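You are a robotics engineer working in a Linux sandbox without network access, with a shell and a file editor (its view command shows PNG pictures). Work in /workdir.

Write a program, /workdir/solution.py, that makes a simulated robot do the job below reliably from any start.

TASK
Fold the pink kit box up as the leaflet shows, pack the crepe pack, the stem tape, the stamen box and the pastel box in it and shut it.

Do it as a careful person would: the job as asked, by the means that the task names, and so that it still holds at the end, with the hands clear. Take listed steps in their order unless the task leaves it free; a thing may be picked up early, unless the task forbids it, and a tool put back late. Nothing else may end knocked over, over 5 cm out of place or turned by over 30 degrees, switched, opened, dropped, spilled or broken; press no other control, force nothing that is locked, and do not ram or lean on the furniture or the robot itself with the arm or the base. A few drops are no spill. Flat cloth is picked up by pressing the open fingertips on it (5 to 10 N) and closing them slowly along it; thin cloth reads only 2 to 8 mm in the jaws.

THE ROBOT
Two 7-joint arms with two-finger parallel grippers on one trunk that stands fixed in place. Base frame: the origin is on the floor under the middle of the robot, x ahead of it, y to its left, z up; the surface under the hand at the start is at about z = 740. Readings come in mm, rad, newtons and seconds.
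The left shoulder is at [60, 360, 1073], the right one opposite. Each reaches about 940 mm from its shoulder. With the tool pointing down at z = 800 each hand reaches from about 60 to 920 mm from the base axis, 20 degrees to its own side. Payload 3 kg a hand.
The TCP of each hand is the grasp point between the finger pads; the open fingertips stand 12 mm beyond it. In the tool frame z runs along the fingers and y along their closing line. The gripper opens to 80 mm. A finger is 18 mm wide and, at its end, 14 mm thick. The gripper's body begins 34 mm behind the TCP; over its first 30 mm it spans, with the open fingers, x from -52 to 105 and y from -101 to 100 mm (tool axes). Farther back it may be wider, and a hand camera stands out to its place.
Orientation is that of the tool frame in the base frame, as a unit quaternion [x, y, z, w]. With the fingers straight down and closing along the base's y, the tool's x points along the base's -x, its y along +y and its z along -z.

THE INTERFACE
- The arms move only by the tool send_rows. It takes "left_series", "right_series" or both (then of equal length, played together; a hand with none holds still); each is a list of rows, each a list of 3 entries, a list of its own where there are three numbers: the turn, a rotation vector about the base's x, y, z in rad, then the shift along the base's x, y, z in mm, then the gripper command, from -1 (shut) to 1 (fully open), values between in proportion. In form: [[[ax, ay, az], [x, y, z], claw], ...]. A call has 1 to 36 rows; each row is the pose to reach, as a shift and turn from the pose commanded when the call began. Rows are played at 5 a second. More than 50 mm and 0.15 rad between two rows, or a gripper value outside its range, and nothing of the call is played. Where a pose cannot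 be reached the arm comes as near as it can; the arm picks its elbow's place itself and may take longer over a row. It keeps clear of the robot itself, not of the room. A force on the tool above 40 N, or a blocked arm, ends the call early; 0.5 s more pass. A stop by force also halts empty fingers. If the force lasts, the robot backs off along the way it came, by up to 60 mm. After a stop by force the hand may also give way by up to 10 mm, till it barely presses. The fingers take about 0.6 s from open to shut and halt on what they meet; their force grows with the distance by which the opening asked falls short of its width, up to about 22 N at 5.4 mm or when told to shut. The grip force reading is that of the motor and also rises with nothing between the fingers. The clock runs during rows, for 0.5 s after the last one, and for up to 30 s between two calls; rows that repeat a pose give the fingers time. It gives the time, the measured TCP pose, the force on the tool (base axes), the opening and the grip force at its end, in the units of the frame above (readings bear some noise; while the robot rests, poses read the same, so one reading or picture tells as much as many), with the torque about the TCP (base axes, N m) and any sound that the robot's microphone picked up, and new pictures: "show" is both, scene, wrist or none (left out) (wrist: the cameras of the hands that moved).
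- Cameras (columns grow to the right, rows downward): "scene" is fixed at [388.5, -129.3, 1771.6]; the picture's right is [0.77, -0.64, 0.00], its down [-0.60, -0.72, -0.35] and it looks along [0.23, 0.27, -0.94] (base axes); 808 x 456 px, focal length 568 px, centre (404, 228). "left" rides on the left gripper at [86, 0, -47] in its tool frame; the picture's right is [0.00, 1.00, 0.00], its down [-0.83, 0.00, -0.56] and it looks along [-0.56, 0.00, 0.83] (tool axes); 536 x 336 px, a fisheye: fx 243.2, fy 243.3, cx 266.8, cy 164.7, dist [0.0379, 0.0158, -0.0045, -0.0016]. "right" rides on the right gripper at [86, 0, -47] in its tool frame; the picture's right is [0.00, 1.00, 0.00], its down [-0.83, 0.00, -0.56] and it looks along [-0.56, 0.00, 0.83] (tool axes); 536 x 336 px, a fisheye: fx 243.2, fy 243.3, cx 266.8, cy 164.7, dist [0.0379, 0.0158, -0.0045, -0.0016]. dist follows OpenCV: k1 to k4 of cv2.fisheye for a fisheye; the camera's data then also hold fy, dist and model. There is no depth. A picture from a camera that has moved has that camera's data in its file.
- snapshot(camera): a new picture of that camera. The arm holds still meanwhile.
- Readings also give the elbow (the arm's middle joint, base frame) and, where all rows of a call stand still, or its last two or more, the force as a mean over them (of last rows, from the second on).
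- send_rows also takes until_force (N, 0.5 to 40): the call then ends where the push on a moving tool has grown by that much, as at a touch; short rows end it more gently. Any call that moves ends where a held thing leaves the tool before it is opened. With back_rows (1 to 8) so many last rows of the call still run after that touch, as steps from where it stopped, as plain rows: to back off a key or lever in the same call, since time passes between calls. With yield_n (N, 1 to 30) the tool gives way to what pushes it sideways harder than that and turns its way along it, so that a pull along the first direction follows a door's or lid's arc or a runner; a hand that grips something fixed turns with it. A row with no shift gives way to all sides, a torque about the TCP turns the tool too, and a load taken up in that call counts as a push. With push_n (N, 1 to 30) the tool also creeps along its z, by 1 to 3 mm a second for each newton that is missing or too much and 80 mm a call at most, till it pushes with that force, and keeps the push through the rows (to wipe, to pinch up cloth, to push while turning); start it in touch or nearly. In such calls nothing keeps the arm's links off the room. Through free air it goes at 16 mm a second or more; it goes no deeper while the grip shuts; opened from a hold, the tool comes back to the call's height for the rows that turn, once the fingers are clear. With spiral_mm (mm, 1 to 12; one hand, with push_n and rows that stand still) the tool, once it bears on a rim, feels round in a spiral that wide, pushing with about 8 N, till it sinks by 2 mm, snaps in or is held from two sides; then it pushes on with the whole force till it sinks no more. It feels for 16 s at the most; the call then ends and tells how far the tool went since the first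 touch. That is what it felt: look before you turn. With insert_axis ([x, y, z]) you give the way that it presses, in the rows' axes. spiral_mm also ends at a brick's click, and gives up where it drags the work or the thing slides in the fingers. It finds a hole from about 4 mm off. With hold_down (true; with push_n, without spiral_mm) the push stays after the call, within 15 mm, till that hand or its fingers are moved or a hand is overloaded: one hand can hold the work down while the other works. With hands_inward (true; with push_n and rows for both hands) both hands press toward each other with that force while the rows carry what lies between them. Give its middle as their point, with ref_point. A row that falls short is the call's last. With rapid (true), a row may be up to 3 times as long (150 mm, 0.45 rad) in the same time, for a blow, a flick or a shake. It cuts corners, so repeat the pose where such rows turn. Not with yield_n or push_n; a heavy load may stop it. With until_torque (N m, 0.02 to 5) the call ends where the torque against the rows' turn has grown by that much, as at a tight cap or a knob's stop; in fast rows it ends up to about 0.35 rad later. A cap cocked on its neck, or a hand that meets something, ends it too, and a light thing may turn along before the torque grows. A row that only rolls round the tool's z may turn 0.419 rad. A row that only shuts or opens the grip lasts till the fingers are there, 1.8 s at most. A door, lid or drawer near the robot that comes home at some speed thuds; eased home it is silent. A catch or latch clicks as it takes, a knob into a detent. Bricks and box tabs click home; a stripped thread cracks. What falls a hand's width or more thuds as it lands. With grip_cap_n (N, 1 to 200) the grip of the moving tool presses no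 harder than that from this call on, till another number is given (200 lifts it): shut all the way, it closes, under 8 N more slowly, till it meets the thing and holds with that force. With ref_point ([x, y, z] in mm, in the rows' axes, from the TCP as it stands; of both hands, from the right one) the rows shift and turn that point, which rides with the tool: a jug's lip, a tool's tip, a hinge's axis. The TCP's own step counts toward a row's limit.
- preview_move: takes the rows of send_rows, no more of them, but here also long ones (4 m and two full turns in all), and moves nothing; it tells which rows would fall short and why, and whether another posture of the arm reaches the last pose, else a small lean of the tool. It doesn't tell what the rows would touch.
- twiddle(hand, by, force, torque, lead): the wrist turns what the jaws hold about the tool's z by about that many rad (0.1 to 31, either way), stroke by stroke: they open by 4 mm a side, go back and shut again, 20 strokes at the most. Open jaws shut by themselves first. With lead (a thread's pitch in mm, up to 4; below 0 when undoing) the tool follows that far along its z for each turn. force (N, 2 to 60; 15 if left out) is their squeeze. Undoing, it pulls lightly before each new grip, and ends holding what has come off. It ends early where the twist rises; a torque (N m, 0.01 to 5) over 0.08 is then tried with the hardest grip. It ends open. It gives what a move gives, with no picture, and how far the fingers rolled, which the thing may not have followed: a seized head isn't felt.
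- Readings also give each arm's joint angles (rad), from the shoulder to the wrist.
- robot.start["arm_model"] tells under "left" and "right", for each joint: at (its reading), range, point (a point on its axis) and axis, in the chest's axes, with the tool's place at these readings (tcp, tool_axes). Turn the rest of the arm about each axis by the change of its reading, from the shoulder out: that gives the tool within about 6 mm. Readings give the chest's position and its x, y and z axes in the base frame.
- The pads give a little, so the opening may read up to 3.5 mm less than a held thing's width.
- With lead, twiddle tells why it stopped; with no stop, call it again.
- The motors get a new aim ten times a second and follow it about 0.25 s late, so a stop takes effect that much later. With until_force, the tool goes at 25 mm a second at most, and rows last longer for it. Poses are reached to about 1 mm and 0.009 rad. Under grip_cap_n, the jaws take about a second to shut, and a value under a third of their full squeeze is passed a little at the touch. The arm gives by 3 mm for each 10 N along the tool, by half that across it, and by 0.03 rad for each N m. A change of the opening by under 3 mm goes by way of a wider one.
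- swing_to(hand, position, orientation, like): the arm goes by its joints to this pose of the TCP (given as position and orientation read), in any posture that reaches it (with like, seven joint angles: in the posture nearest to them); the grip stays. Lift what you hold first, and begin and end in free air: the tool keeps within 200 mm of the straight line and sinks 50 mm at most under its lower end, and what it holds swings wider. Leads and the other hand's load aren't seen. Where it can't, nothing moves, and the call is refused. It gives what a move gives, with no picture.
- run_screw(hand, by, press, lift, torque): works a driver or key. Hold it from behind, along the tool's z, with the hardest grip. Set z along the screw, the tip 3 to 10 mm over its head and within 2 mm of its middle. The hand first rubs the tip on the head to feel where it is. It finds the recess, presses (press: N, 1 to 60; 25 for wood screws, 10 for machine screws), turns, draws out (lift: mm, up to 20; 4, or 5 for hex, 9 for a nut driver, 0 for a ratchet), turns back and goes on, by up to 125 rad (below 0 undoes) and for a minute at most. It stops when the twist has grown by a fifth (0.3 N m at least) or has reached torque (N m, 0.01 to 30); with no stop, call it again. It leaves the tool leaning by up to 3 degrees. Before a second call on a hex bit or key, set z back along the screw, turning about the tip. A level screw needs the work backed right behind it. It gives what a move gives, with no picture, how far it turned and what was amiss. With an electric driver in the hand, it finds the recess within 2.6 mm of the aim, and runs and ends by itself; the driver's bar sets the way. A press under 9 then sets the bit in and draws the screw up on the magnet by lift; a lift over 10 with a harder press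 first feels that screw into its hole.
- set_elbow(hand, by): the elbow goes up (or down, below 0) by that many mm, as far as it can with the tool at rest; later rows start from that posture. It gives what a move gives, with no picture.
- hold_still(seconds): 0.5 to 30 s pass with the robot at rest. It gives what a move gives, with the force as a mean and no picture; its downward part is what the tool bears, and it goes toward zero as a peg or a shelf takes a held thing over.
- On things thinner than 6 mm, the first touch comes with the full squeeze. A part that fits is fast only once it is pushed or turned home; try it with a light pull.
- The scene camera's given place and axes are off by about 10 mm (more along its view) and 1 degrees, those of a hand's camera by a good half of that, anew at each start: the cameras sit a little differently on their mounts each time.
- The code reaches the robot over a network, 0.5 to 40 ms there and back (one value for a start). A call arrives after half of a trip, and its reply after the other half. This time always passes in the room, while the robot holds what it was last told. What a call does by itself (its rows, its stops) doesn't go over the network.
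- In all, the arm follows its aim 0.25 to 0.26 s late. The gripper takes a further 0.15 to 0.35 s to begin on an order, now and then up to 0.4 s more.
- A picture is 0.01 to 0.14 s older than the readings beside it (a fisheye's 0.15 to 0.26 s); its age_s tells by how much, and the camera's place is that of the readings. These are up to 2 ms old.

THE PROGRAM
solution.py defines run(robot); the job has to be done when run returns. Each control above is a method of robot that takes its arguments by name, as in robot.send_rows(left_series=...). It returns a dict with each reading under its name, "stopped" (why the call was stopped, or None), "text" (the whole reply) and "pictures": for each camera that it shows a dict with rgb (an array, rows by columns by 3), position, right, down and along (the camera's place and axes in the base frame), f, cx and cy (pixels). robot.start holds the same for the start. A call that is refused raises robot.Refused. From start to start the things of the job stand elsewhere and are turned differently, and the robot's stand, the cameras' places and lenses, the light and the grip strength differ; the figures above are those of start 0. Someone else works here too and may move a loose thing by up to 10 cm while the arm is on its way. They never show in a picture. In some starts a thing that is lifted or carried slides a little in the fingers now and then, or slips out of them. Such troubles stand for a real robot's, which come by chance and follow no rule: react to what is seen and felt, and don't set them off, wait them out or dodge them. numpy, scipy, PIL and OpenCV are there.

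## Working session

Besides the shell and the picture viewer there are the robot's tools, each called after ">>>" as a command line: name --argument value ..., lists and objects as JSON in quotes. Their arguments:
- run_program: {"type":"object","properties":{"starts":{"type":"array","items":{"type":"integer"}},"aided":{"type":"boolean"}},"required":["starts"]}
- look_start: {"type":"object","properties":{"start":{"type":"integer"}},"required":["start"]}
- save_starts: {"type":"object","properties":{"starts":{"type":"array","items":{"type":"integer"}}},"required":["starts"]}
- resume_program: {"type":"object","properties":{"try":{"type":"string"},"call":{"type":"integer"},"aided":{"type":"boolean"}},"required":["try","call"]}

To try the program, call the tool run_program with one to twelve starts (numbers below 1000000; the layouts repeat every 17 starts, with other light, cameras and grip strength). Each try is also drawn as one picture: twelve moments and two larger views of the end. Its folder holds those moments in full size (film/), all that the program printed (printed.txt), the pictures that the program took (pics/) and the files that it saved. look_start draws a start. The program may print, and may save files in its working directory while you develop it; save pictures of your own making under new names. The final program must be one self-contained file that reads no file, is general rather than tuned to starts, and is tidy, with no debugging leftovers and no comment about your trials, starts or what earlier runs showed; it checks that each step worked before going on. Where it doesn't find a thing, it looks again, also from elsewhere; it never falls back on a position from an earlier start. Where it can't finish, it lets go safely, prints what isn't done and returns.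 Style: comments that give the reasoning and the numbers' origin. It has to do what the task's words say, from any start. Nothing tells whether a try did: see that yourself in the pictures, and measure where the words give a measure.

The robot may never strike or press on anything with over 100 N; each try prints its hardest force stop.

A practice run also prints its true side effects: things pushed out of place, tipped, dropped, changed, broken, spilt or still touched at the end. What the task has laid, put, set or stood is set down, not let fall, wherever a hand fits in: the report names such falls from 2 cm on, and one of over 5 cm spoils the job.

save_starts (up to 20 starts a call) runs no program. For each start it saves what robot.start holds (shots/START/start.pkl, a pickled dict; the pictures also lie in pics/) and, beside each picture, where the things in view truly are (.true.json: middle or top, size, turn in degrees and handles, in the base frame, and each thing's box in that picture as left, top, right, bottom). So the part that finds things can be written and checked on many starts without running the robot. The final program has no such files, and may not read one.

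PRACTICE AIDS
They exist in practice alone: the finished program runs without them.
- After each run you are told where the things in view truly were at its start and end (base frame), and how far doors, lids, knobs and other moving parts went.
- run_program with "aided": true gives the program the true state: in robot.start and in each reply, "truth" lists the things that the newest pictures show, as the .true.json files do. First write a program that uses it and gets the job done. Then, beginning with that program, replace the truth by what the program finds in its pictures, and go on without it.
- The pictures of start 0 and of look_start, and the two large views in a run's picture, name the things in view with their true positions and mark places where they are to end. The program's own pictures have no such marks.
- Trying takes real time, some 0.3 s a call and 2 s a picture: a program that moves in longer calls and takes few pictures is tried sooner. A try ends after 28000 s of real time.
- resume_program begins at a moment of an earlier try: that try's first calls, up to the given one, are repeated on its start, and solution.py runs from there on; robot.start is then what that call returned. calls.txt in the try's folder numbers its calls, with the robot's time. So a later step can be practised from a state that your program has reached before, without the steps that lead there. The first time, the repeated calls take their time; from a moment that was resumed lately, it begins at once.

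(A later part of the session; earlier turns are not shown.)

View /workdir/v/all0.png

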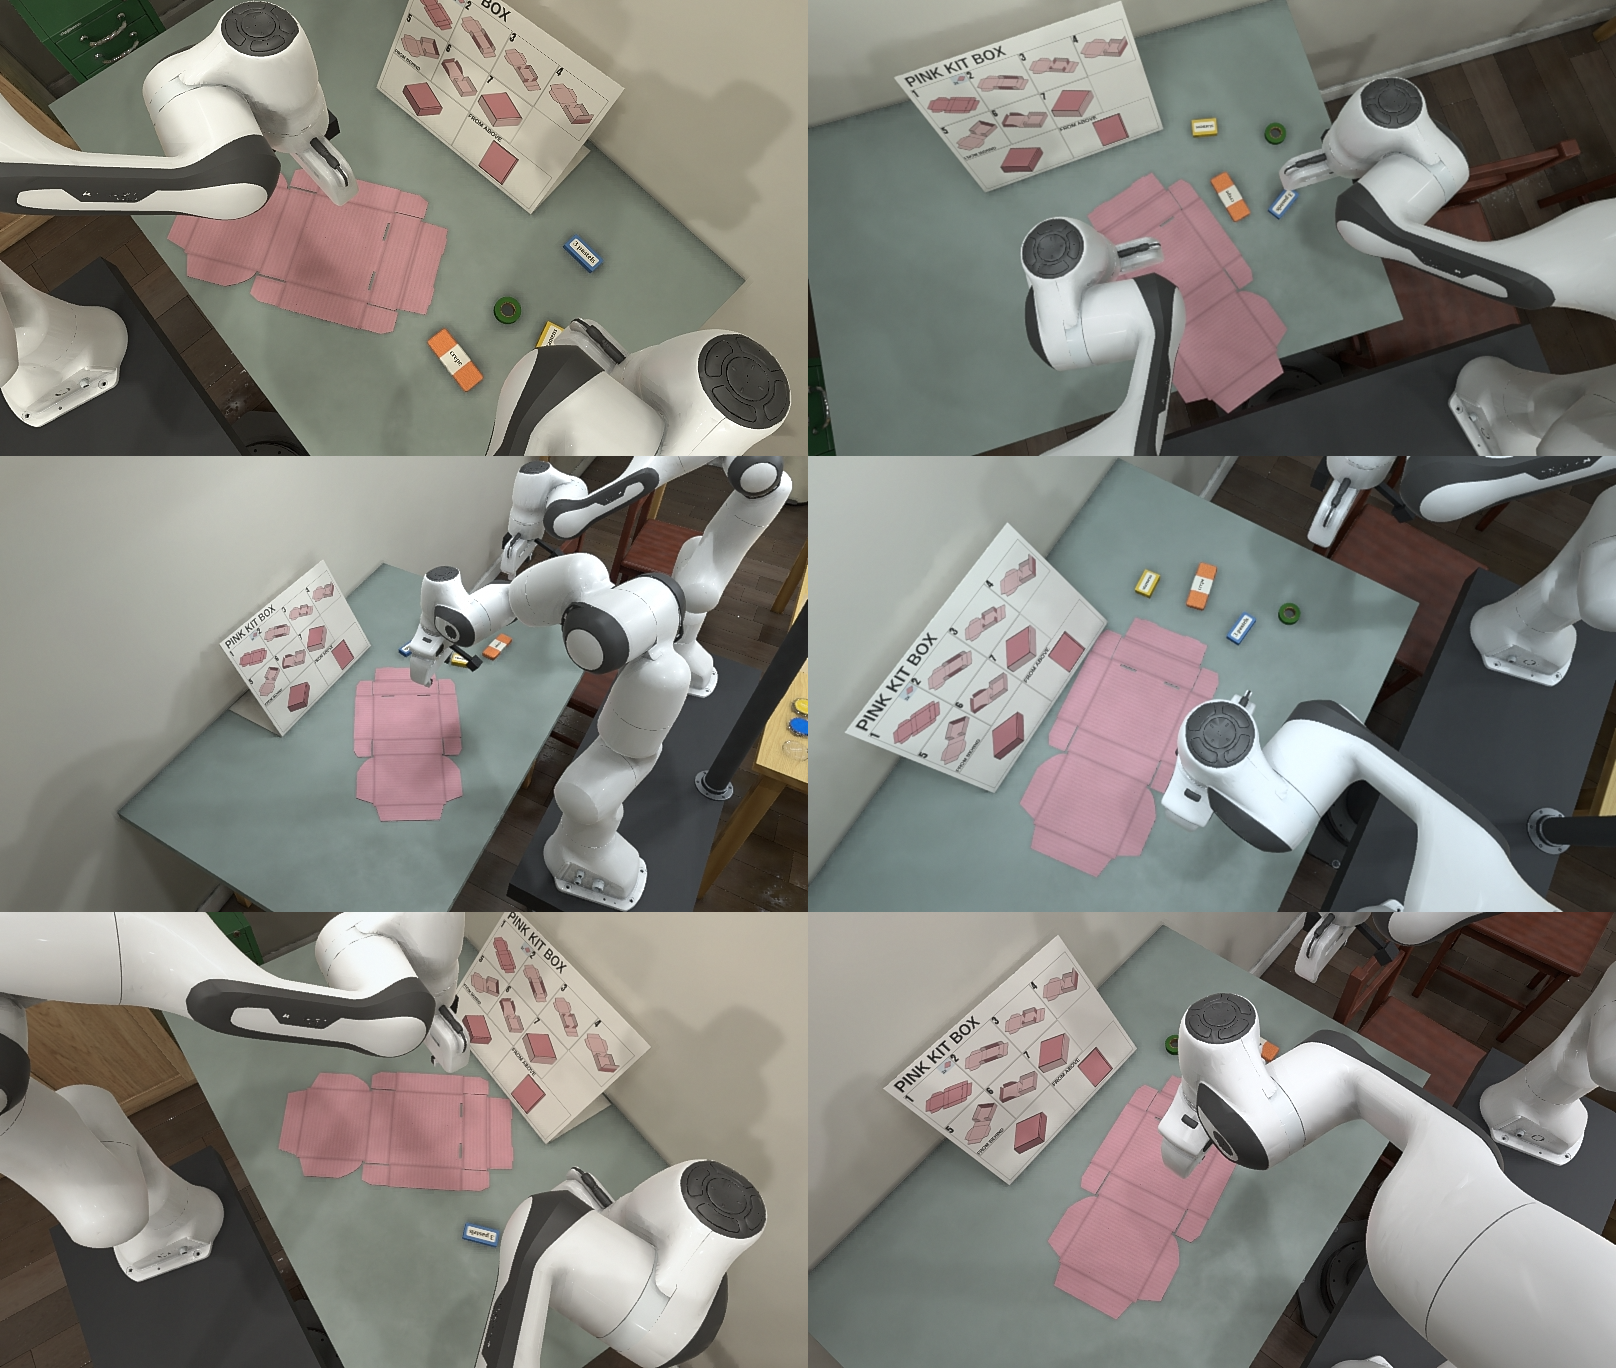

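View /workdir/v/all1.png

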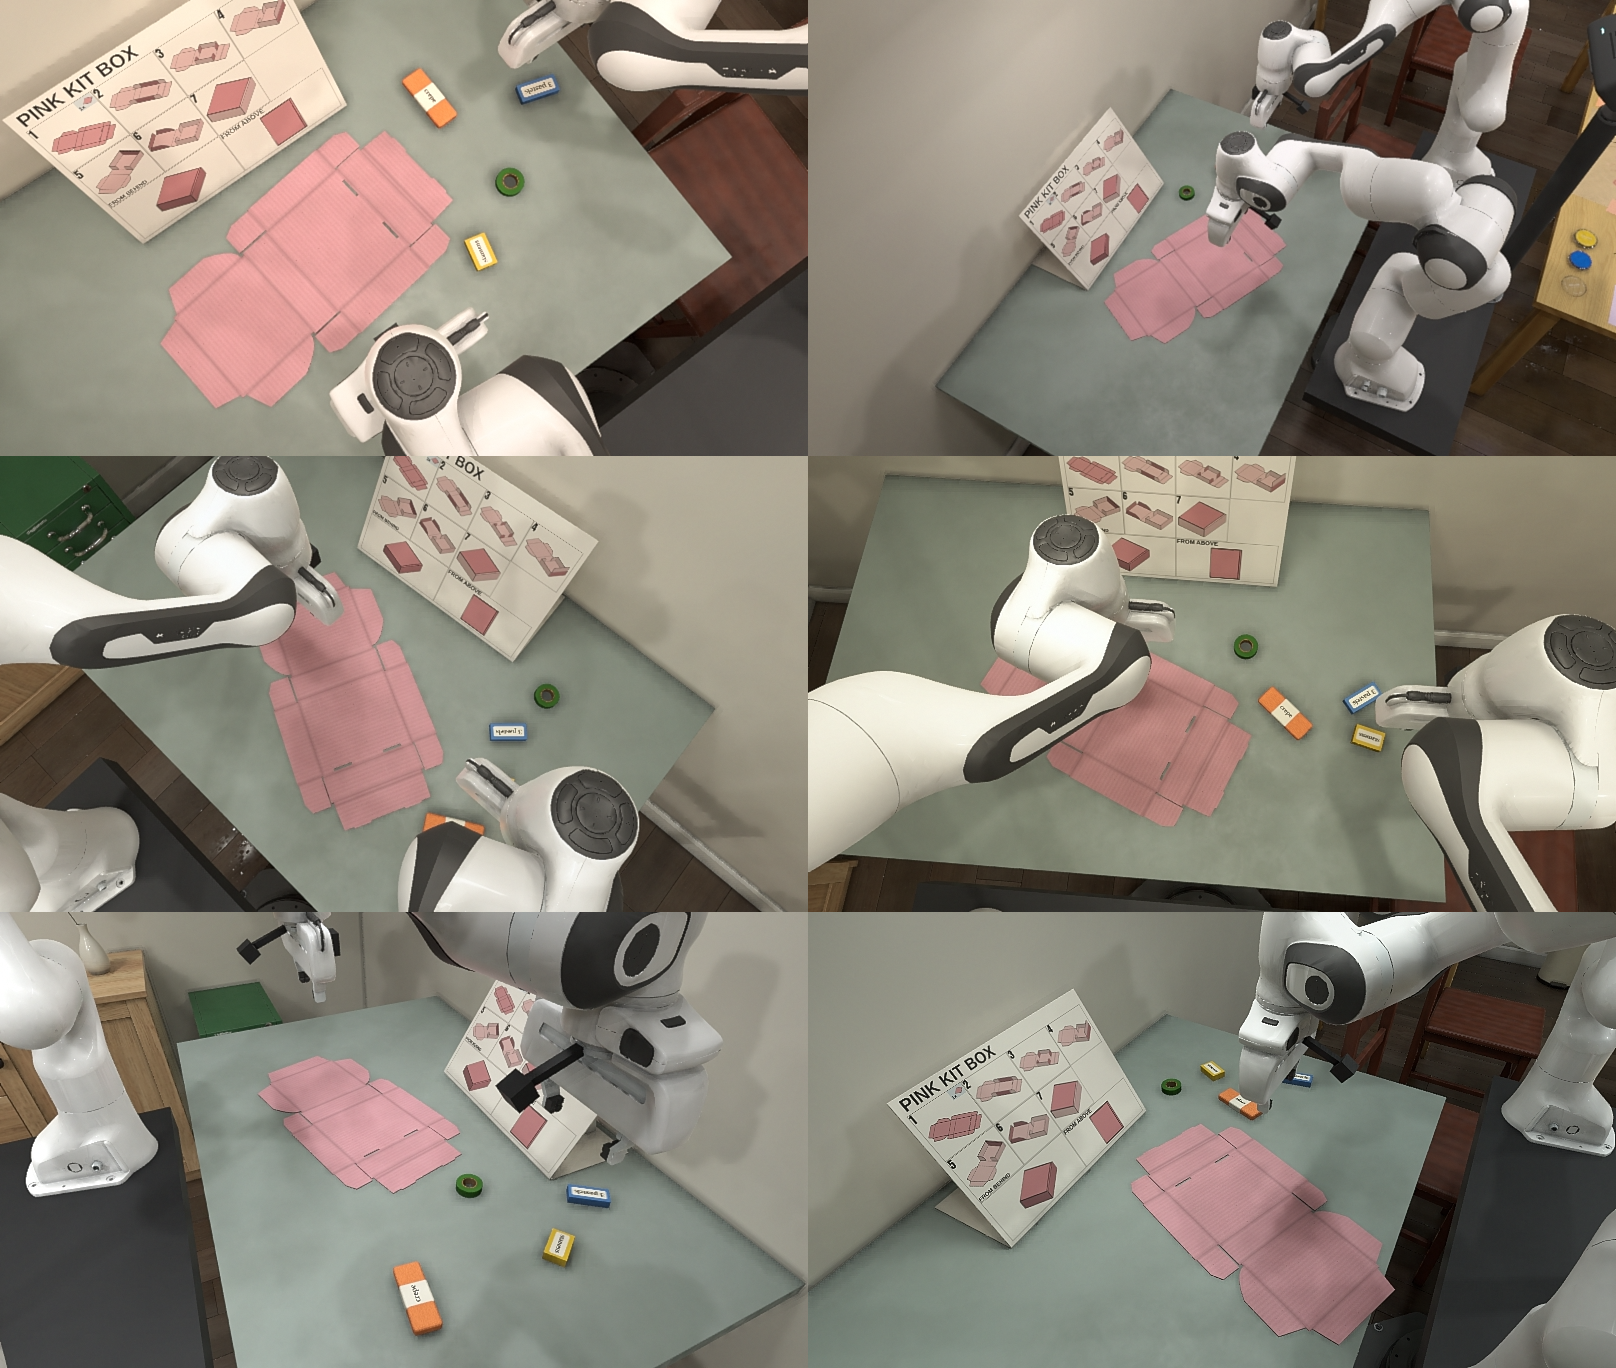

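View /workdir/v/all2.png

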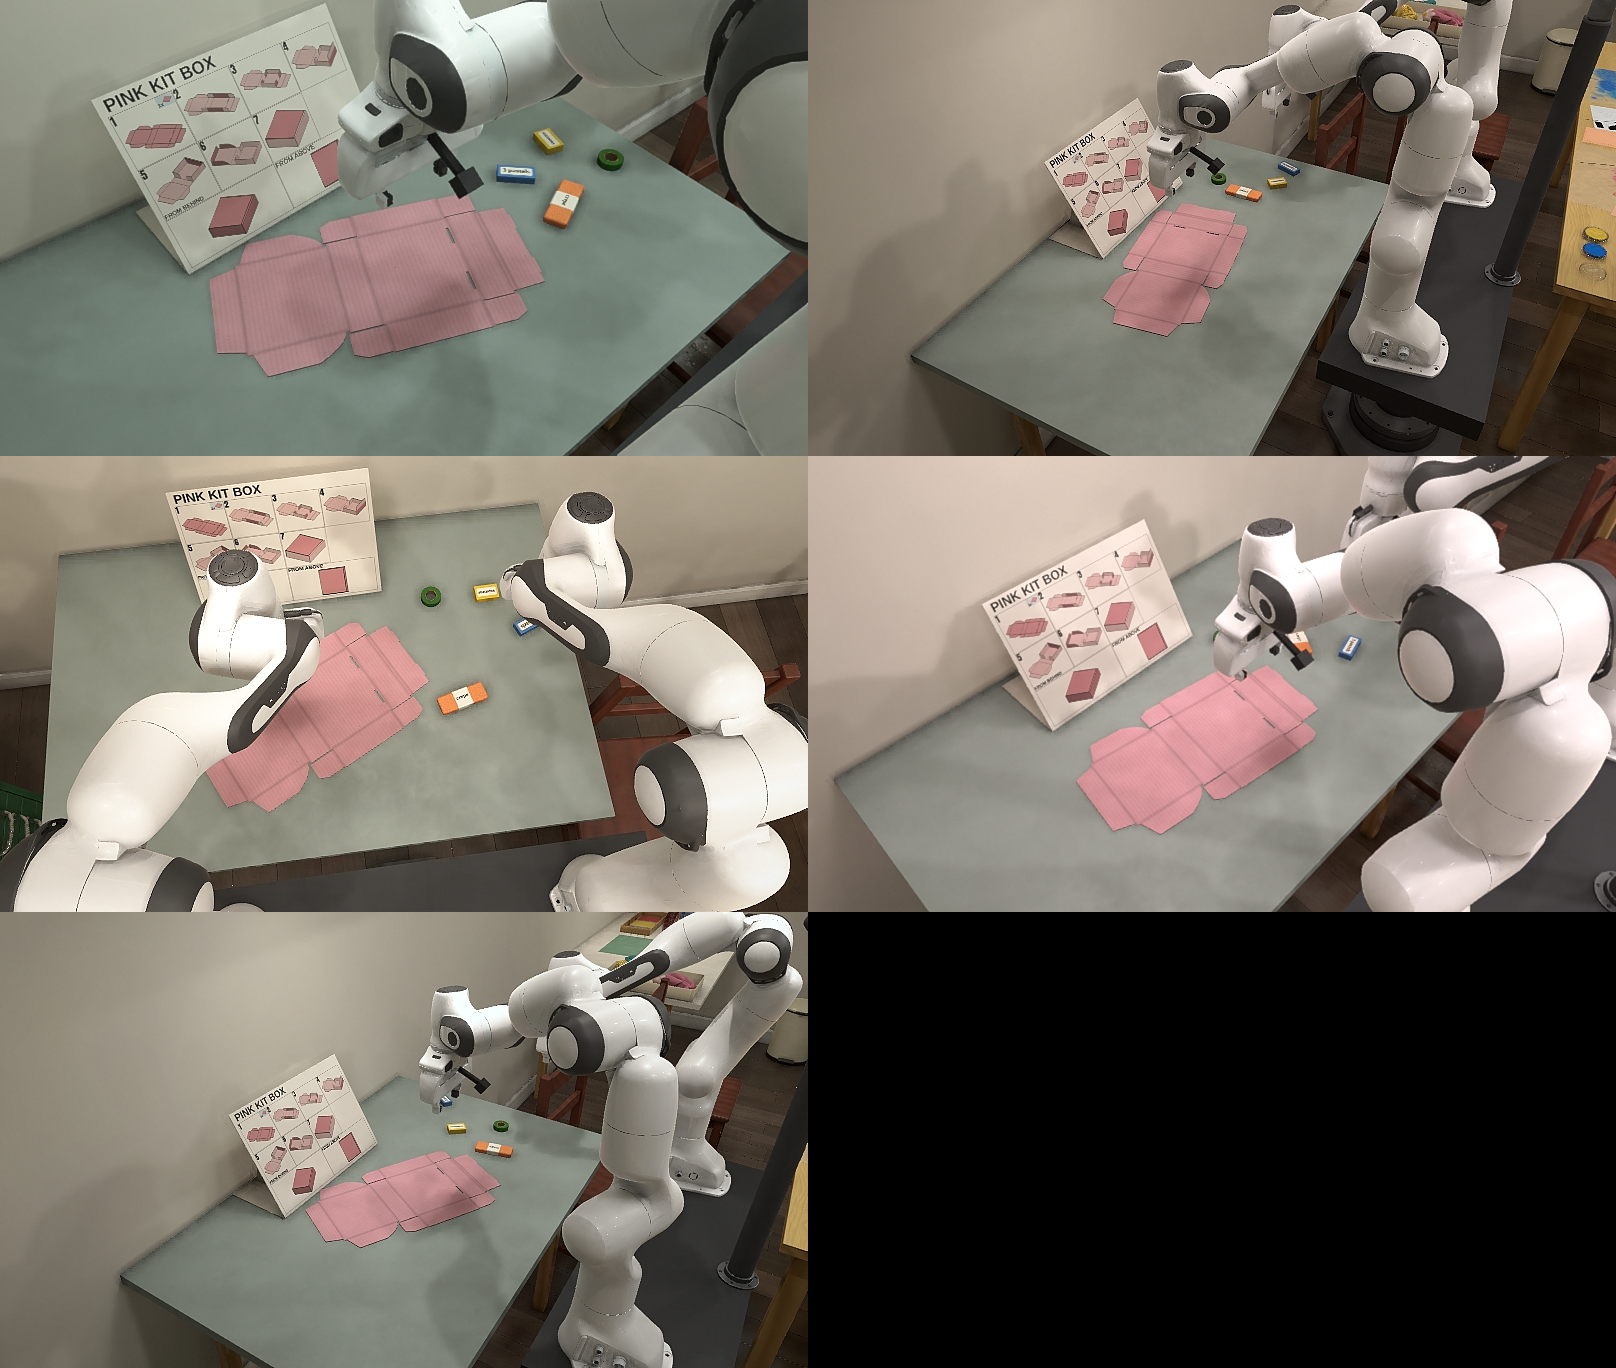

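```bash
cd /workdir; python3 -c "
import json, numpy as np, collections,pickle
acc=collections.defaultdict(list)
for s in range(17):
    t={}
    for c in ['scene','left','right']:
        for x in json.load(open(f'shots/{s}/pics/000_{c}.true.json'))['things']: t[x['name']]=x
    b=t['pink kit box']; a=np.radians(b['yaw']); R=np.array([[np.cos(a),-np.sin(a),0],[np.sin(a),np.cos(a),0],[0,0,1]]); c=np.array(b['centre']);c[2]=740
    for n,x in t.items():
        if 'moves' in x:
            acc[n].append(np.r_[(x['centre']-c)@R,(x['pivot']-c)@R,x['axis']@R,(x.get('handles',[c])[0]-c)@R,x['now'],x['shut_open']])
    d=pickle.load(open(f'shots/{s}/start.pkl','rb'))
    p=d['pictures']
    print(s,d['left_position'],d['right_position'],d['chest position'],p['scene']['position'],p['scene']['f'],p['scene'].get('dist'),p['left']['f'],p['left'].get('model'),p['left']['rgb'].shape)
np.set_printoptions(precision=1,suppress=True,linewidth=200)
for n,v in acc.items(): print(n[13:].ljust(16),len(v),np.mean(v,0), np.min(v,0)[12],np.max(v,0)[12])
"
cat > solution.py <<'E'
import numpy as np
from scipy.spatial.transform import Rotation as Rot
def run(robot):
    st={'r':robot.start}
    def go(h,p,R,g=1):
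        r=st['r']; p0=np.array(r[h+'_position']); R0=Rot.from_quat(r[h+'_orientation'])
        rv=(R*R0.inv()).as_rotvec(); d=np.array(p)-p0
        n=int(max(np.linalg.norm(d)/35,np.linalg.norm(rv)/0.12))+1
        rows=[[list(rv*i/n),list(d*i/n),g] for i in range(1,n+1)]
        st['r']=robot.send_rows(**{h+'_series':rows+[rows[-1]]*2}); print(st['r']['text'])
    D=Rot.from_quat([0,1,0,0])
    go('right',[450,-350,1050],D)
    for y in (290,210,130):
        go('left',[800,y,1000],Rot.from_euler('y',-0.2)*D); robot.snapshot(camera='left')
    for y in (290,210,130):
        go('left',[830,y,960],Rot.from_euler('y',-0.45)*D); robot.snapshot(camera='left')
    go('left',[560,250,1000],Rot.from_euler('y',0.5)*D); robot.snapshot(camera='left')
    go('left',[520,120,860],Rot.from_euler('y',0.4)*D); robot.snapshot(camera='left')
    go('left',[620,420,860],Rot.from_euler('y',0.4)*D); robot.snapshot(camera='left')
    robot.snapshot(camera='scene')
E
```

```text
0 [525.7, 232.6, 1049.3] [604.6, -265.9, 1059.3] [-0.2, -0.0, 1073.2] [ 388.5 -129.3 1771.6] 567.5 None 243.2 fisheye (336, 536, 3)
1 [496.0, 293.9, 986.1] [548.6, -124.2, 984.1] [-0.1, -0.1, 1072.9] [ 378.   148.4 1794.6] 490.9 None 243.2 fisheye (336, 536, 3)
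2 [512.2, 200.3, 975.5] [481.5, -196.5, 1045.0] [-0.0, -0.1, 1073.2] [  31.6 1162.9 2033.9] 626.4 None 243.2 fisheye (336, 536, 3)
3 [480.4, 240.3, 998.3] [496.6, -214.4, 1066.4] [-0.1, 0.0, 1073.1] [ 435.1  331.7 1775.6] 498.4 None 243.2 fisheye (336, 536, 3)
4 [581.0, 290.3, 1077.8] [591.8, -127.6, 1072.6] [0.1, 0.1, 1073.0] [ 331.8  -90.9 1717.8] 478.8 None 243.2 fisheye (336, 536, 3)
5 [502.2, 181.7, 1039.8] [536.6, -209.0, 1045.1] [-0.0, 0.1, 1073.1] [ 349.   422.7 1702.3] 466.6 None 243.2 fisheye (336, 536, 3)
6 [423.1, 305.9, 981.2] [670.2, -118.5, 988.2] [0.2, -0.0, 1072.9] [ 430.5  297.  1792.5] 626.4 None 243.2 fisheye (336, 536, 3)
7 [453.3, 308.1, 1051.5] [546.2, -95.4, 1003.6] [-0.0, -0.0, 1073.1] [  92.7 1058.6 2259. ] 626.4 None 243.2 fisheye (336, 536, 3)
8 [607.1, 335.6, 993.5] [552.3, -148.0, 1046.7] [-0.2, 0.1, 1072.9] [ 442.8  -45.5 1729. ] 521.3 None 243.2 fisheye (336, 536, 3)
9 [564.1, 156.0, 978.8] [435.9, -308.1, 1081.9] [-0.1, 0.0, 1072.9] [ 255.4  -19.7 1779.1] 545.9 None 243.2 fisheye (336, 536, 3)
10 [462.8, 276.9, 1049.3] [608.6, -238.1, 1056.7] [-0.1, -0.0, 1073.2] [ 265.5 -534.3 1367.4] 482.4 None 243.2 fisheye (336, 536, 3)
11 [493.9, 167.0, 1008.0] [577.3, -290.2, 987.5] [-0.0, 0.1, 1073.0] [ 282.4  744.  1460.4] 490.7 None 243.2 fisheye (336, 536, 3)
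12 [517.9, 292.2, 993.0] [646.4, -158.5, 1005.0] [-0.0, 0.2, 1073.0] [  62.9  670.3 1544.6] 626.4 None 243.2 fisheye (336, 536, 3)
13 [571.2, 388.7, 1041.1] [528.7, -108.6, 1015.4] [0.1, 0.0, 1073.0] [ -65.2 1431.8 1847.2] 626.4 None 243.2 fisheye (336, 536, 3)
14 [551.9, 211.0, 1028.3] [601.4, -320.7, 1005.1] [0.0, -0.0, 1073.0] [  72.8   36.9 2068.3] 626.4 None 243.2 fisheye (336, 536, 3)
15 [518.1, 202.9, 983.4] [533.0, -160.0, 1033.8] [-0.0, 0.0, 1073.1] [   4.2  844.8 1786. ] 626.4 None 243.2 fisheye (336, 536, 3)
16 [561.1, 101.3, 1037.5] [449.5, -330.9, 1025.4] [0.1, -0.1, 1072.8] [ -71.7 1311.3 1793.8] 626.4 None 243.2 fisheye (336, 536, 3)
back wall        17 [  0.  107.2   1.1   0.1  81.6   1.1   1.   -0.    0.    0.    0.    0.    0.   90.    0. ] -0.0 -0.0
right side       15 [117.3  -0.1   1.1  91.5  -0.    1.1  -0.   -1.    0.    0.    0.    0.    0.   90.    0. ] 0.0 0.0
front wall       15 [  -0.1 -107.2    1.1   -0.   -81.5    1.1   -1.     0.     0.     0.     0.     0.     0.    90.     0. ] 0.0 0.0
right back ear   13 [117.1 106.6   1.1 117.7  78.1   1.1   1.   -0.    0.  112.9 128.4   1.2   0.   90.    0. ] 0.0 0.0
left side        17 [-117.2    0.     1.1  -91.6    0.1    1.1    0.     1.     0.     0.     0.     0.     0.    90.     0. ] -0.0 -0.0
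wall top         14 [  -0.1 -136.1    1.1   -0.2 -132.5    1.1   -1.     0.     0.     0.     0.     0.     0.    90.     0. ] 0.0 0.0
right front ear  10 [ 116.8 -107.5    1.1  117.7  -78.5    1.1   -1.     0.     0.   112.7 -130.3    1.1    0.    90.     0. ] -0.0 -0.0
left back ear    17 [-116.9  106.8    1.1 -117.7   78.2    1.1    1.    -0.     0.  -106.8  128.7    1.1    0.    90.     0. ] 0.0 0.0
inner wall       9 [   0.4 -164.4    1.     0.1 -139.3    1.    -1.    -0.     0.     0.1 -181.6    1.     0.    90.     0. ] 0.0 0.0
left front ear   12 [-117.  -107.4    1.1 -117.7  -78.     1.1   -1.     0.     0.  -106.9 -130.     1.1    0.    90.     0. ] 0.0 0.0
right lid wing   5 [106.9 212.5   1.   87.  209.2   1.   -0.   -1.    0.  121.9 224.2   1.    0.   90.    0. ] 0.0 0.0
left lid wing    11 [-107.1  212.4    1.   -87.3  209.2    1.     0.     1.     0.  -122.4  224.1    1.     0.    90.     0. ] 0.0 0.0
lid              12 [ -0.1 209.2   1.    0.1 132.4   1.    1.   -0.    0.    0.    0.    0.    0.   90.    0. ] 0.0 0.0
lid flap         3 [ -1.8 306.6   1.   -1.1 285.4   1.    1.    0.    0.   -1.6 320.5   1.    0.   90.    0. ] 0.0 0.0
```

>>> look_start --start 12

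```text
time: 0.0
left_position: [517.9, 292.2, 993.0]
left_orientation: [0.0, 1.0, 0.0, 0.0]
left_contact_force: [-0.5, 0.1, 0.4]
left_wrist_torque: [-0.01, -0.02, -0.03]
left_opening: 80.2
left_finger_force: 0.0
left_joint angles: [0.073, -0.147, 0.073, 2.456, 0.014, 0.833, 0.136]
left_elbow: [92.2, 350.7, 1399.0]
right_position: [646.4, -158.5, 1005.0]
right_orientation: [0.0, 1.0, 0.0, 0.0]
right_contact_force: [0.2, 0.7, -1.1]
right_wrist_torque: [0.0, 0.05, 0.01]
right_opening: 80.2
right_finger_force: 0.1
right_joint angles: [0.243, 0.279, 0.094, 1.876, -0.031, 0.988, 0.353]
right_elbow: [220.0, -313.1, 1355.1]
chest position: [-0.0, 0.2, 1073.0]
chest axes: [[1.0, 0.0, 0.0], [0.0, 1.0, 0.0], [0.0, 0.0, 1.0]]
pictures: runs/002_start12/pics/000_scene.png, runs/002_start12/pics/000_right.png, runs/002_start12/pics/000_left.png
```

```bash
cd /workdir; sed -i 's/\[800,y,1000\]/[780,y,1030]/; s/\[830,y,960\]/[800,y,950]/' solution.py
```

```text
(no output)
```

>>> run_program --starts '[12]' --aided true

```text
start 12: the program ran to its end; ended at 21 s after 20 calls; force stops 0; side effects: none; picture: runs/003_start12/film.png
truly, at the start (base frame, mm): pink kit box middle [561.0, 248.0, 741.0], turned -22.0 degrees; crepe pack middle [508.0, -46.0, 748.0], turned 114.0 degrees; pink kit box inside top [562.0, 249.0, 743.0], turned -22.0 degrees; stem tape middle [532.0, -203.0, 748.0], turned -114.0 degrees; stamen box middle [643.0, -150.0, 748.0], turned 165.0 degrees; pastel box middle [616.0, -34.0, 748.0], turned -134.0 degrees; pink kit box left side middle [452.0, 291.0, 741.0], turned to 0.0 degrees (shut 90.0, open 0.0); pink kit box back wall middle [601.0, 347.0, 741.0], turned to -0.0 degrees (shut 90.0, open 0.0); pink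 kit box left back ear middle [492.0, 390.0, 741.0], turned to 0.0 degrees (shut 90.0, open 0.0); pink kit box front wall middle [521.0, 148.0, 741.0], turned to -0.0 degrees (shut 90.0, open 0.0); pink kit box left front ear middle [412.0, 191.0, 741.0], turned to -0.0 degrees (shut 90.0, open 0.0); pink kit box wall top middle [510.0, 121.0, 741.0], turned to -0.0 degrees (shut 90.0, open 0.0); pink kit box right side middle [670.0, 204.0, 741.0], turned to 0.0 degrees (shut 90.0, open 0.0); pink kit box right back ear middle [709.0, 303.0, 741.0], turned to 0.0 degrees (shut 90.0, open 0.0); pink kit box lid middle [639.0, 442.0, 741.0], turned to 0.0 degrees (shut 90.0, open 0.0); pink kit box left lid wing middle [541.0, 485.0, 741.0], turned to 0.0 degrees (shut 90.0, open 0.0)
truly, at the end (base frame, mm): pink kit box middle [561.0, 248.0, 741.0], turned -22.0 degrees; crepe pack middle [508.0, -46.0, 748.0], turned 114.0 degrees; pink kit box inside top [562.0, 249.0, 743.0], turned -22.0 degrees; stem tape middle [532.0, -203.0, 748.0], turned -114.0 degrees; stamen box middle [643.0, -150.0, 748.0], turned 165.0 degrees; pastel box middle [616.0, -34.0, 748.0], turned -134.0 degrees; pink kit box lid middle [639.0, 442.0, 741.0], turned to 0.0 degrees (shut 90.0, open 0.0); pink kit box back wall middle [601.0, 347.0, 741.0], turned to -0.0 degrees (shut 90.0, open 0.0); pink kit box left lid wing middle [541.0, 485.0, 741.0], turned to 0.0 degrees (shut 90.0, open 0.0); pink kit box right lid wing middle [739.0, 405.0, 741.0], turned to 0.0 degrees (shut 90.0, open 0.0); pink kit box lid flap middle [675.0, 532.0, 741.0], turned to 0.0 degrees (shut 90.0, open 0.0); pink kit box left back ear middle [492.0, 390.0, 741.0], turned to 0.0 degrees (shut 90.0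, open 0.0); pink kit box right back ear middle [709.0, 303.0, 741.0], turned to 0.0 degrees (shut 90.0, open 0.0); pink kit box left side middle [452.0, 291.0, 741.0], turned to 0.0 degrees (shut 90.0, open 0.0); pink kit box right side middle [670.0, 204.0, 741.0], turned to 0.0 degrees (shut 90.0, open 0.0); box leaflet middle [886.0, 344.0, 873.0], turned -86.0 degrees
truly, parts that move: pink kit box left side turns from 90 (shut) to 0 (open) degrees: 0 at the start, 0 to 0 on the way, 0 at the end; pink kit box back wall turns from 90 (shut) to 0 (open) degrees: -0 at the start, -0 to -0 on the way, -0 at the end; pink kit box left back ear turns from 90 (shut) to 0 (open) degrees: 0 at the start, 0 to 0 on the way, 0 at the end; pink kit box front wall turns from 90 (shut) to 0 (open) degrees: -0 at the start, -0 to -0 on the way, -0 at the end; pink kit box left front ear turns from 90 (shut) to 0 (open) degrees: -0 at the start, -0 to -0 on the way, -0 at the end; pink kit box wall top turns from 90 (shut) to 0 (open) degrees: -0 at the start, -0 to -0 on the way, -0 at the end; pink kit box right side turns from 90 (shut) to 0 (open) degrees: 0 at the start, 0 to 0 on the way, 0 at the end; pink kit box right back ear turns from 90 (shut) to 0 (open) degrees: 0 at the start, 0 to 0 on the way, 0 at the end
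_force: [0.3, 1.3, -0.4]
left_mean force: [-0.93, 0.31, 0.11]
left_wrist_torque: [-0.04, -0.04, 0.02]
left_opening: 80.2
left_finger_force: 0.0
left_joint angles: [0.129, 0.262, 0.056, 1.864, 0.075, 1.508, 0.164]
left_elbow: [218.8, 334.2, 1356.5]
right_position: [450.5, -349.4, 1051.3]
right_orientation: [0.0, 1.0, 0.0, 0.0]
right_contact_force: [-0.6, 0.3, 0.7]
right_mean force: [0.14, -0.13, -0.32]
right_wrist_torque: [-0.02, 0.03, 0.03]
right_opening: 80.2
right_finger_force: 0.0
right_joint angles: [0.086, -0.461, -0.056, 2.592, -0.03, 1.009, 0.051]
right_elbow: [-6.4, -371.4, 1390.3]
left joints allow a turn about the tool's z of: [3.84, -1.92]
chest position: [-0.0, 0.2, 1073.0]
chest axes: [[1.0, 0.0, 0.0], [0.0, 1.0, 0.0], [0.0, 0.0, 1.0]]
time: 18.4
left_position: [522.4, 119.7, 860.3]
left_orientation: [-0.001, 0.98, 0.001, -0.199]
left_contact_force: [0.7, -0.3, -0.3]
left_mean force: [0.02, -0.38, -0.62]
left_wrist_torque: [-0.02, -0.01, -0.01]
left_opening: 80.2
left_finger_force: 0.0
left_joint angles: [0.286, 0.426, 0.152, 2.033, 0.115, 1.056, 0.361]
left_elbow: [254.2, 288.3, 1326.6]
right_position: [450.4, -349.8, 1051.3]
right_orientation: [0.0, 1.0, 0.0, 0.0]
right_contact_force: [0.0, -0.6, 0.0]
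right_mean force: [-0.1, 0.32, -0.01]
right_wrist_torque: [0.01, 0.01, 0.01]
right_opening: 80.2
right_finger_force: 0.0
right_joint angles: [0.086, -0.461, -0.056, 2.592, -0.03, 1.009, 0.051]
right_elbow: [-6.4, -371.4, 1390.3]
left joints allow a turn about the tool's z of: [4.712, -1.92]
chest position: [-0.0, 0.2, 1073.0]
chest axes: [[1.0, 0.0, 0.0], [0.0, 1.0, 0.0], [0.0, 0.0, 1.0]]
time: 21.4
left_position: [618.4, 419.6, 858.2]
left_orientation: [0.0, 0.98, 0.0, -0.199]
left_contact_force: [-0.3, -1.0, -0.3]
left_mean force: [0.33, 0.32, 0.03]
left_wrist_torque: [-0.02, -0.02, -0.01]
left_opening: 80.2
left_finger_force: 0.1
left_joint angles: [-0.042, 0.545, -0.058, 1.827, -0.009, 1.169, -0.094]
left_elbow: [294.6, 371.7, 1300.3]
right_position: [450.5, -349.5, 1051.3]
right_orientation: [0.0, 1.0, 0.0, 0.0]
right_contact_force: [1.1, -0.7, -0.3]
right_mean force: [0.01, -0.02, -0.16]
right_wrist_torque: [0.02, -0.01, -0.02]
right_opening: 80.2
right_finger_force: 0.1
right_joint angles: [0.086, -0.461, -0.056, 2.592, -0.03, 1.009, 0.051]
right_elbow: [-6.4, -371.4, 1390.3]
left joints allow a turn about the tool's z of: [4.189, -2.793]
chest position: [-0.0, 0.2, 1073.0]
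chest axes: [[1.0, 0.0, 0.0], [0.0, 1.0, 0.0], [0.0, 0.0, 1.0]]
```

```bash
cd /workdir; ls runs/003_start12 runs/003_start12/*/; cat runs/003_start12/calls.txt | head -8; cat > mont.py <<'E'
import sys
from PIL import Image
# usage: mont.py out cols scale rot files...
out,cols,sc,rot=sys.argv[1],int(sys.argv[2]),float(sys.argv[3]),int(sys.argv[4])
ims=[Image.open(f).convert('RGB').rotate(rot,expand=True) for f in sys.argv[5:]]
ims=[m.resize((int(m.width*sc),int(m.height*sc)),Image.LANCZOS) for m in ims]
w=max(m.width for m in ims);h=max(m.height for m in ims)
W=Image.new('RGB',(w*cols,h*((len(ims)+cols-1)//cols)))
for i,m in enumerate(ims): W.paste(m,(w*(i%cols),h*(i//cols)))
W.save(out)
E
python3 mont.py v/a.png 3 1.1 180 runs/003_start12/pics/0[0-9][1-9]*left.png runs/003_start12/pics/010_left.png
```

```text
runs/003_start12:
calls.txt
film
film.png
pics
printed.txt
solution.py

runs/003_start12/film/:
00_0s.png
01_5s.png
02_5s.png
03_10s.png
04_10s.png
05_16s.png
06_16s.png
07_21s.png
08_21s.png
09_21s.png
10_21s.png
11_21s.png

runs/003_start12/pics/:
000_left.json
000_left.png
000_right.json
000_right.png
000_scene.json
000_scene.png
004_left.json
004_left.png
006_left.json
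006_left.png
008_left.json
008_left.png
011_left.json
011_left.png
013_left.json
013_left.png
015_left.json
015_left.png
018_left.json
018_left.png
020_left.json
020_left.png
023_left.json
023_left.png
024_scene.json
024_scene.png
1 2.5 s send_rows
2 5.1 s send_rows
3 5.1 s snapshot
4 6.7 s send_rows
5 6.7 s snapshot
6 8.3 s send_rows
7 8.3 s snapshot
8 10.4 s send_rowsTraceback (most recent call last):
  File "/workdir/mont.py", line 5, in <module>
    ims=[Image.open(f).convert('RGB').rotate(rot,expand=True) for f in sys.argv[5:]]
         ~~~~~~~~~~^^^
    fp = builtins.open(filename, "rb")
FileNotFoundError: [Errno 2] No such file or directory: 'runs/003_start12/pics/010_left.png'
```

View /workdir/runs/003_start12/film.png

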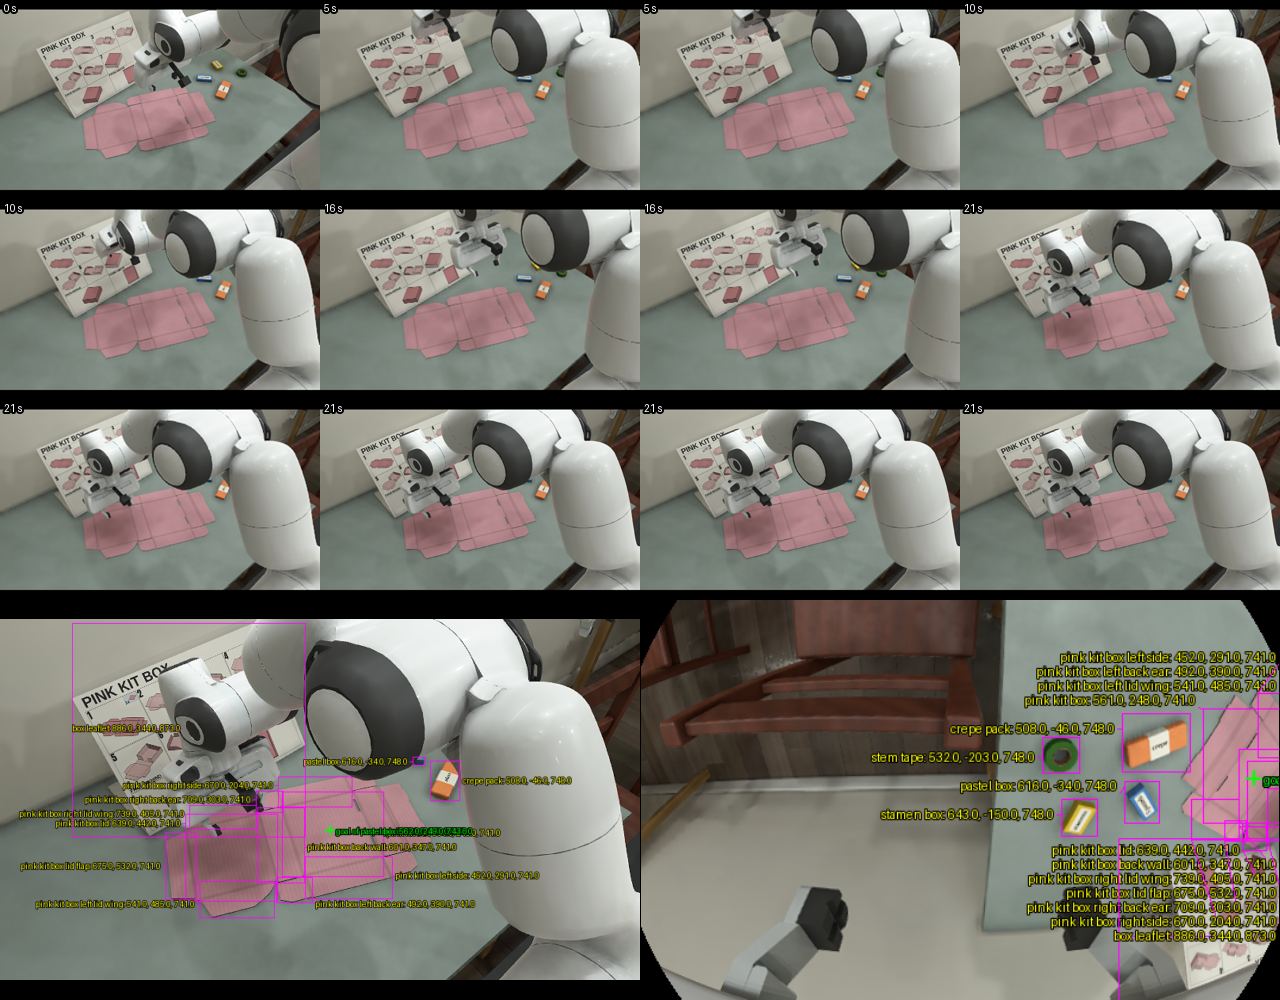

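```bash
cd /workdir; P=runs/003_start12/pics; python3 mont.py v/a.png 2 1.5 180 $P/004_left.png $P/011_left.png $P/015_left.png $P/018_left.png $P/020_left.png $P/023_left.png
```

```text
(no output)
```

View /workdir/v/a.png

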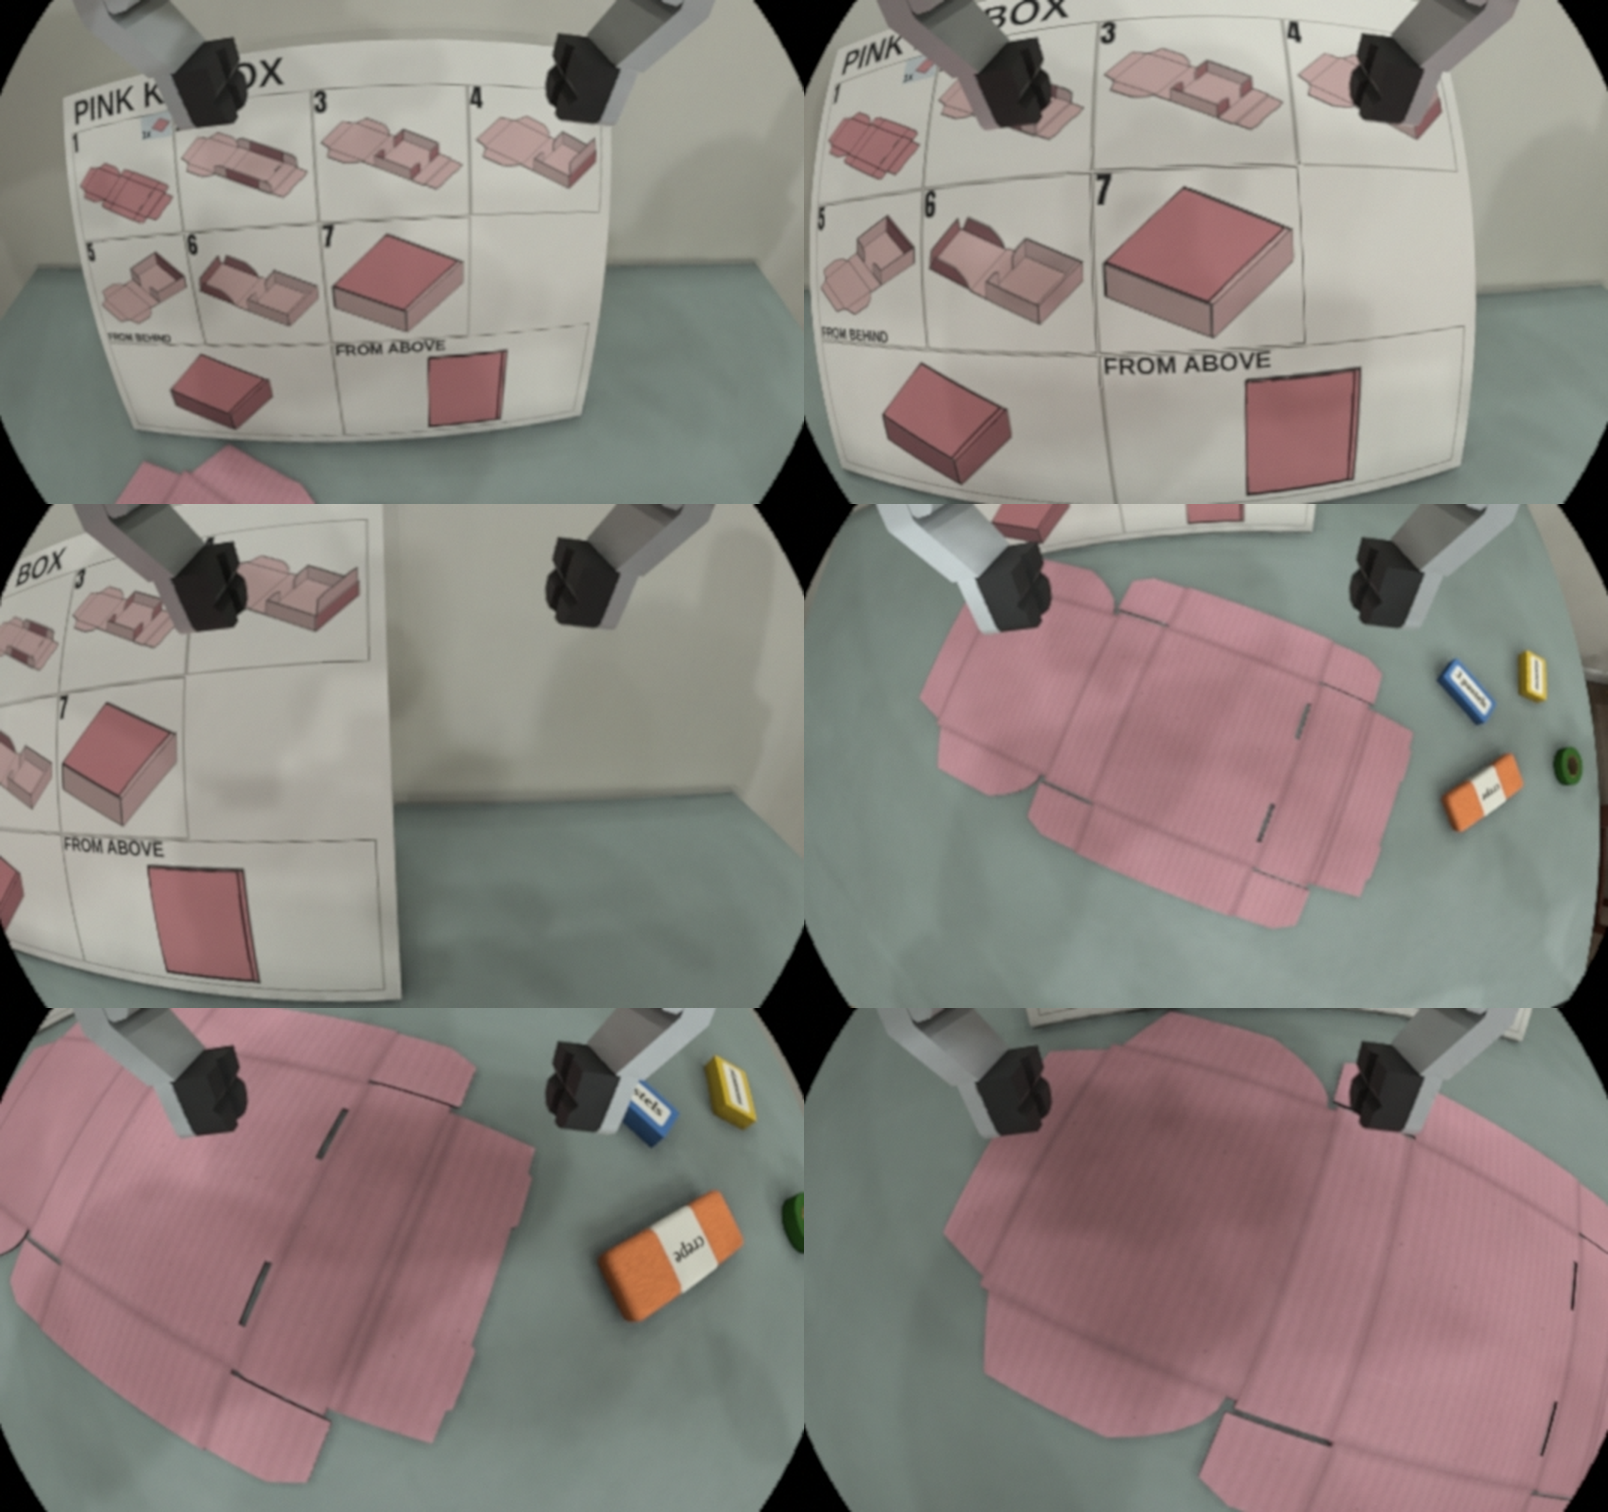

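```bash
cd /workdir; cat > camlib.py <<'E'
import json, numpy as np, cv2
from PIL import Image
def load(p):
    c=json.load(open(p.replace('.png','.json'))); c['rgb']=np.array(Image.open(p).convert('RGB')); return c
def project(c,P):
    P=np.asarray(P,float); d=P-np.array(c['position'])
    x,y,z=d@np.array(c['right']),d@np.array(c['down']),d@np.array(c['along'])
    if c.get('model')=='fisheye':
        r=np.hypot(x,y)+1e-9; t=np.arctan2(r,z); k=c['dist']
        td=t*(1+k[0]*t**2+k[1]*t**4+k[2]*t**6+k[3]*t**8)
        return np.stack([c['cx']+c['f']*td*x/r,c['cy']+c['fy']*td*y/r],-1)
    return np.stack([c['cx']+c['f']*x/z,c['cy']+c['f']*y/z],-1)
def rect(c,cx,cy,yaw,xs,ys,z):
    X,Y=np.meshgrid(xs,ys); a=np.radians(yaw)
    P=np.stack([cx+X*np.cos(a)-Y*np.sin(a),cy+X*np.sin(a)+Y*np.cos(a),X*0+z],-1)
    uv=project(c,P).astype(np.float32)
    return cv2.remap(c['rgb'],uv[...,0],uv[...,1],cv2.INTER_CUBIC)
E
python3 -c "
from camlib import *
P='runs/003_start12/pics/'
xs=np.arange(-160,160,.4); ys=np.arange(345,-210,-.4)
out=[]
for f in ['018','020']:
    m=rect(load(P+f+'_left.png'),561,248,-22.3,xs,ys,742)
    if f=='020':
        m2=rect(load(P+'023_left.png'),561,248,-22.3,xs,ys,742); m[:750]=m2[:750]
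    for x in range(-150,151,50):
        for y in range(-200,341,50):
            cv2.drawMarker(m,(int((x+160)/.4),int((345-y)/.4)),(255,255,0),0,9)
    out.append(m)
Image.fromarray(np.hstack(out)).save('v/a.png')
"
python3 -c "
from PIL import Image
a=Image.open('shots/10/pics/000_scene.png').crop((470,0,780,260)).resize((930,780),Image.LANCZOS)
b=Image.open('shots/10/pics/000_scene.png').crop((225,0,355,110)).resize((780,660),Image.LANCZOS)
W=Image.new('RGB',(1710,780));W.paste(a,(0,0));W.paste(b,(930,0));W.save('v/b.png')"
```

```text
(no output)
```

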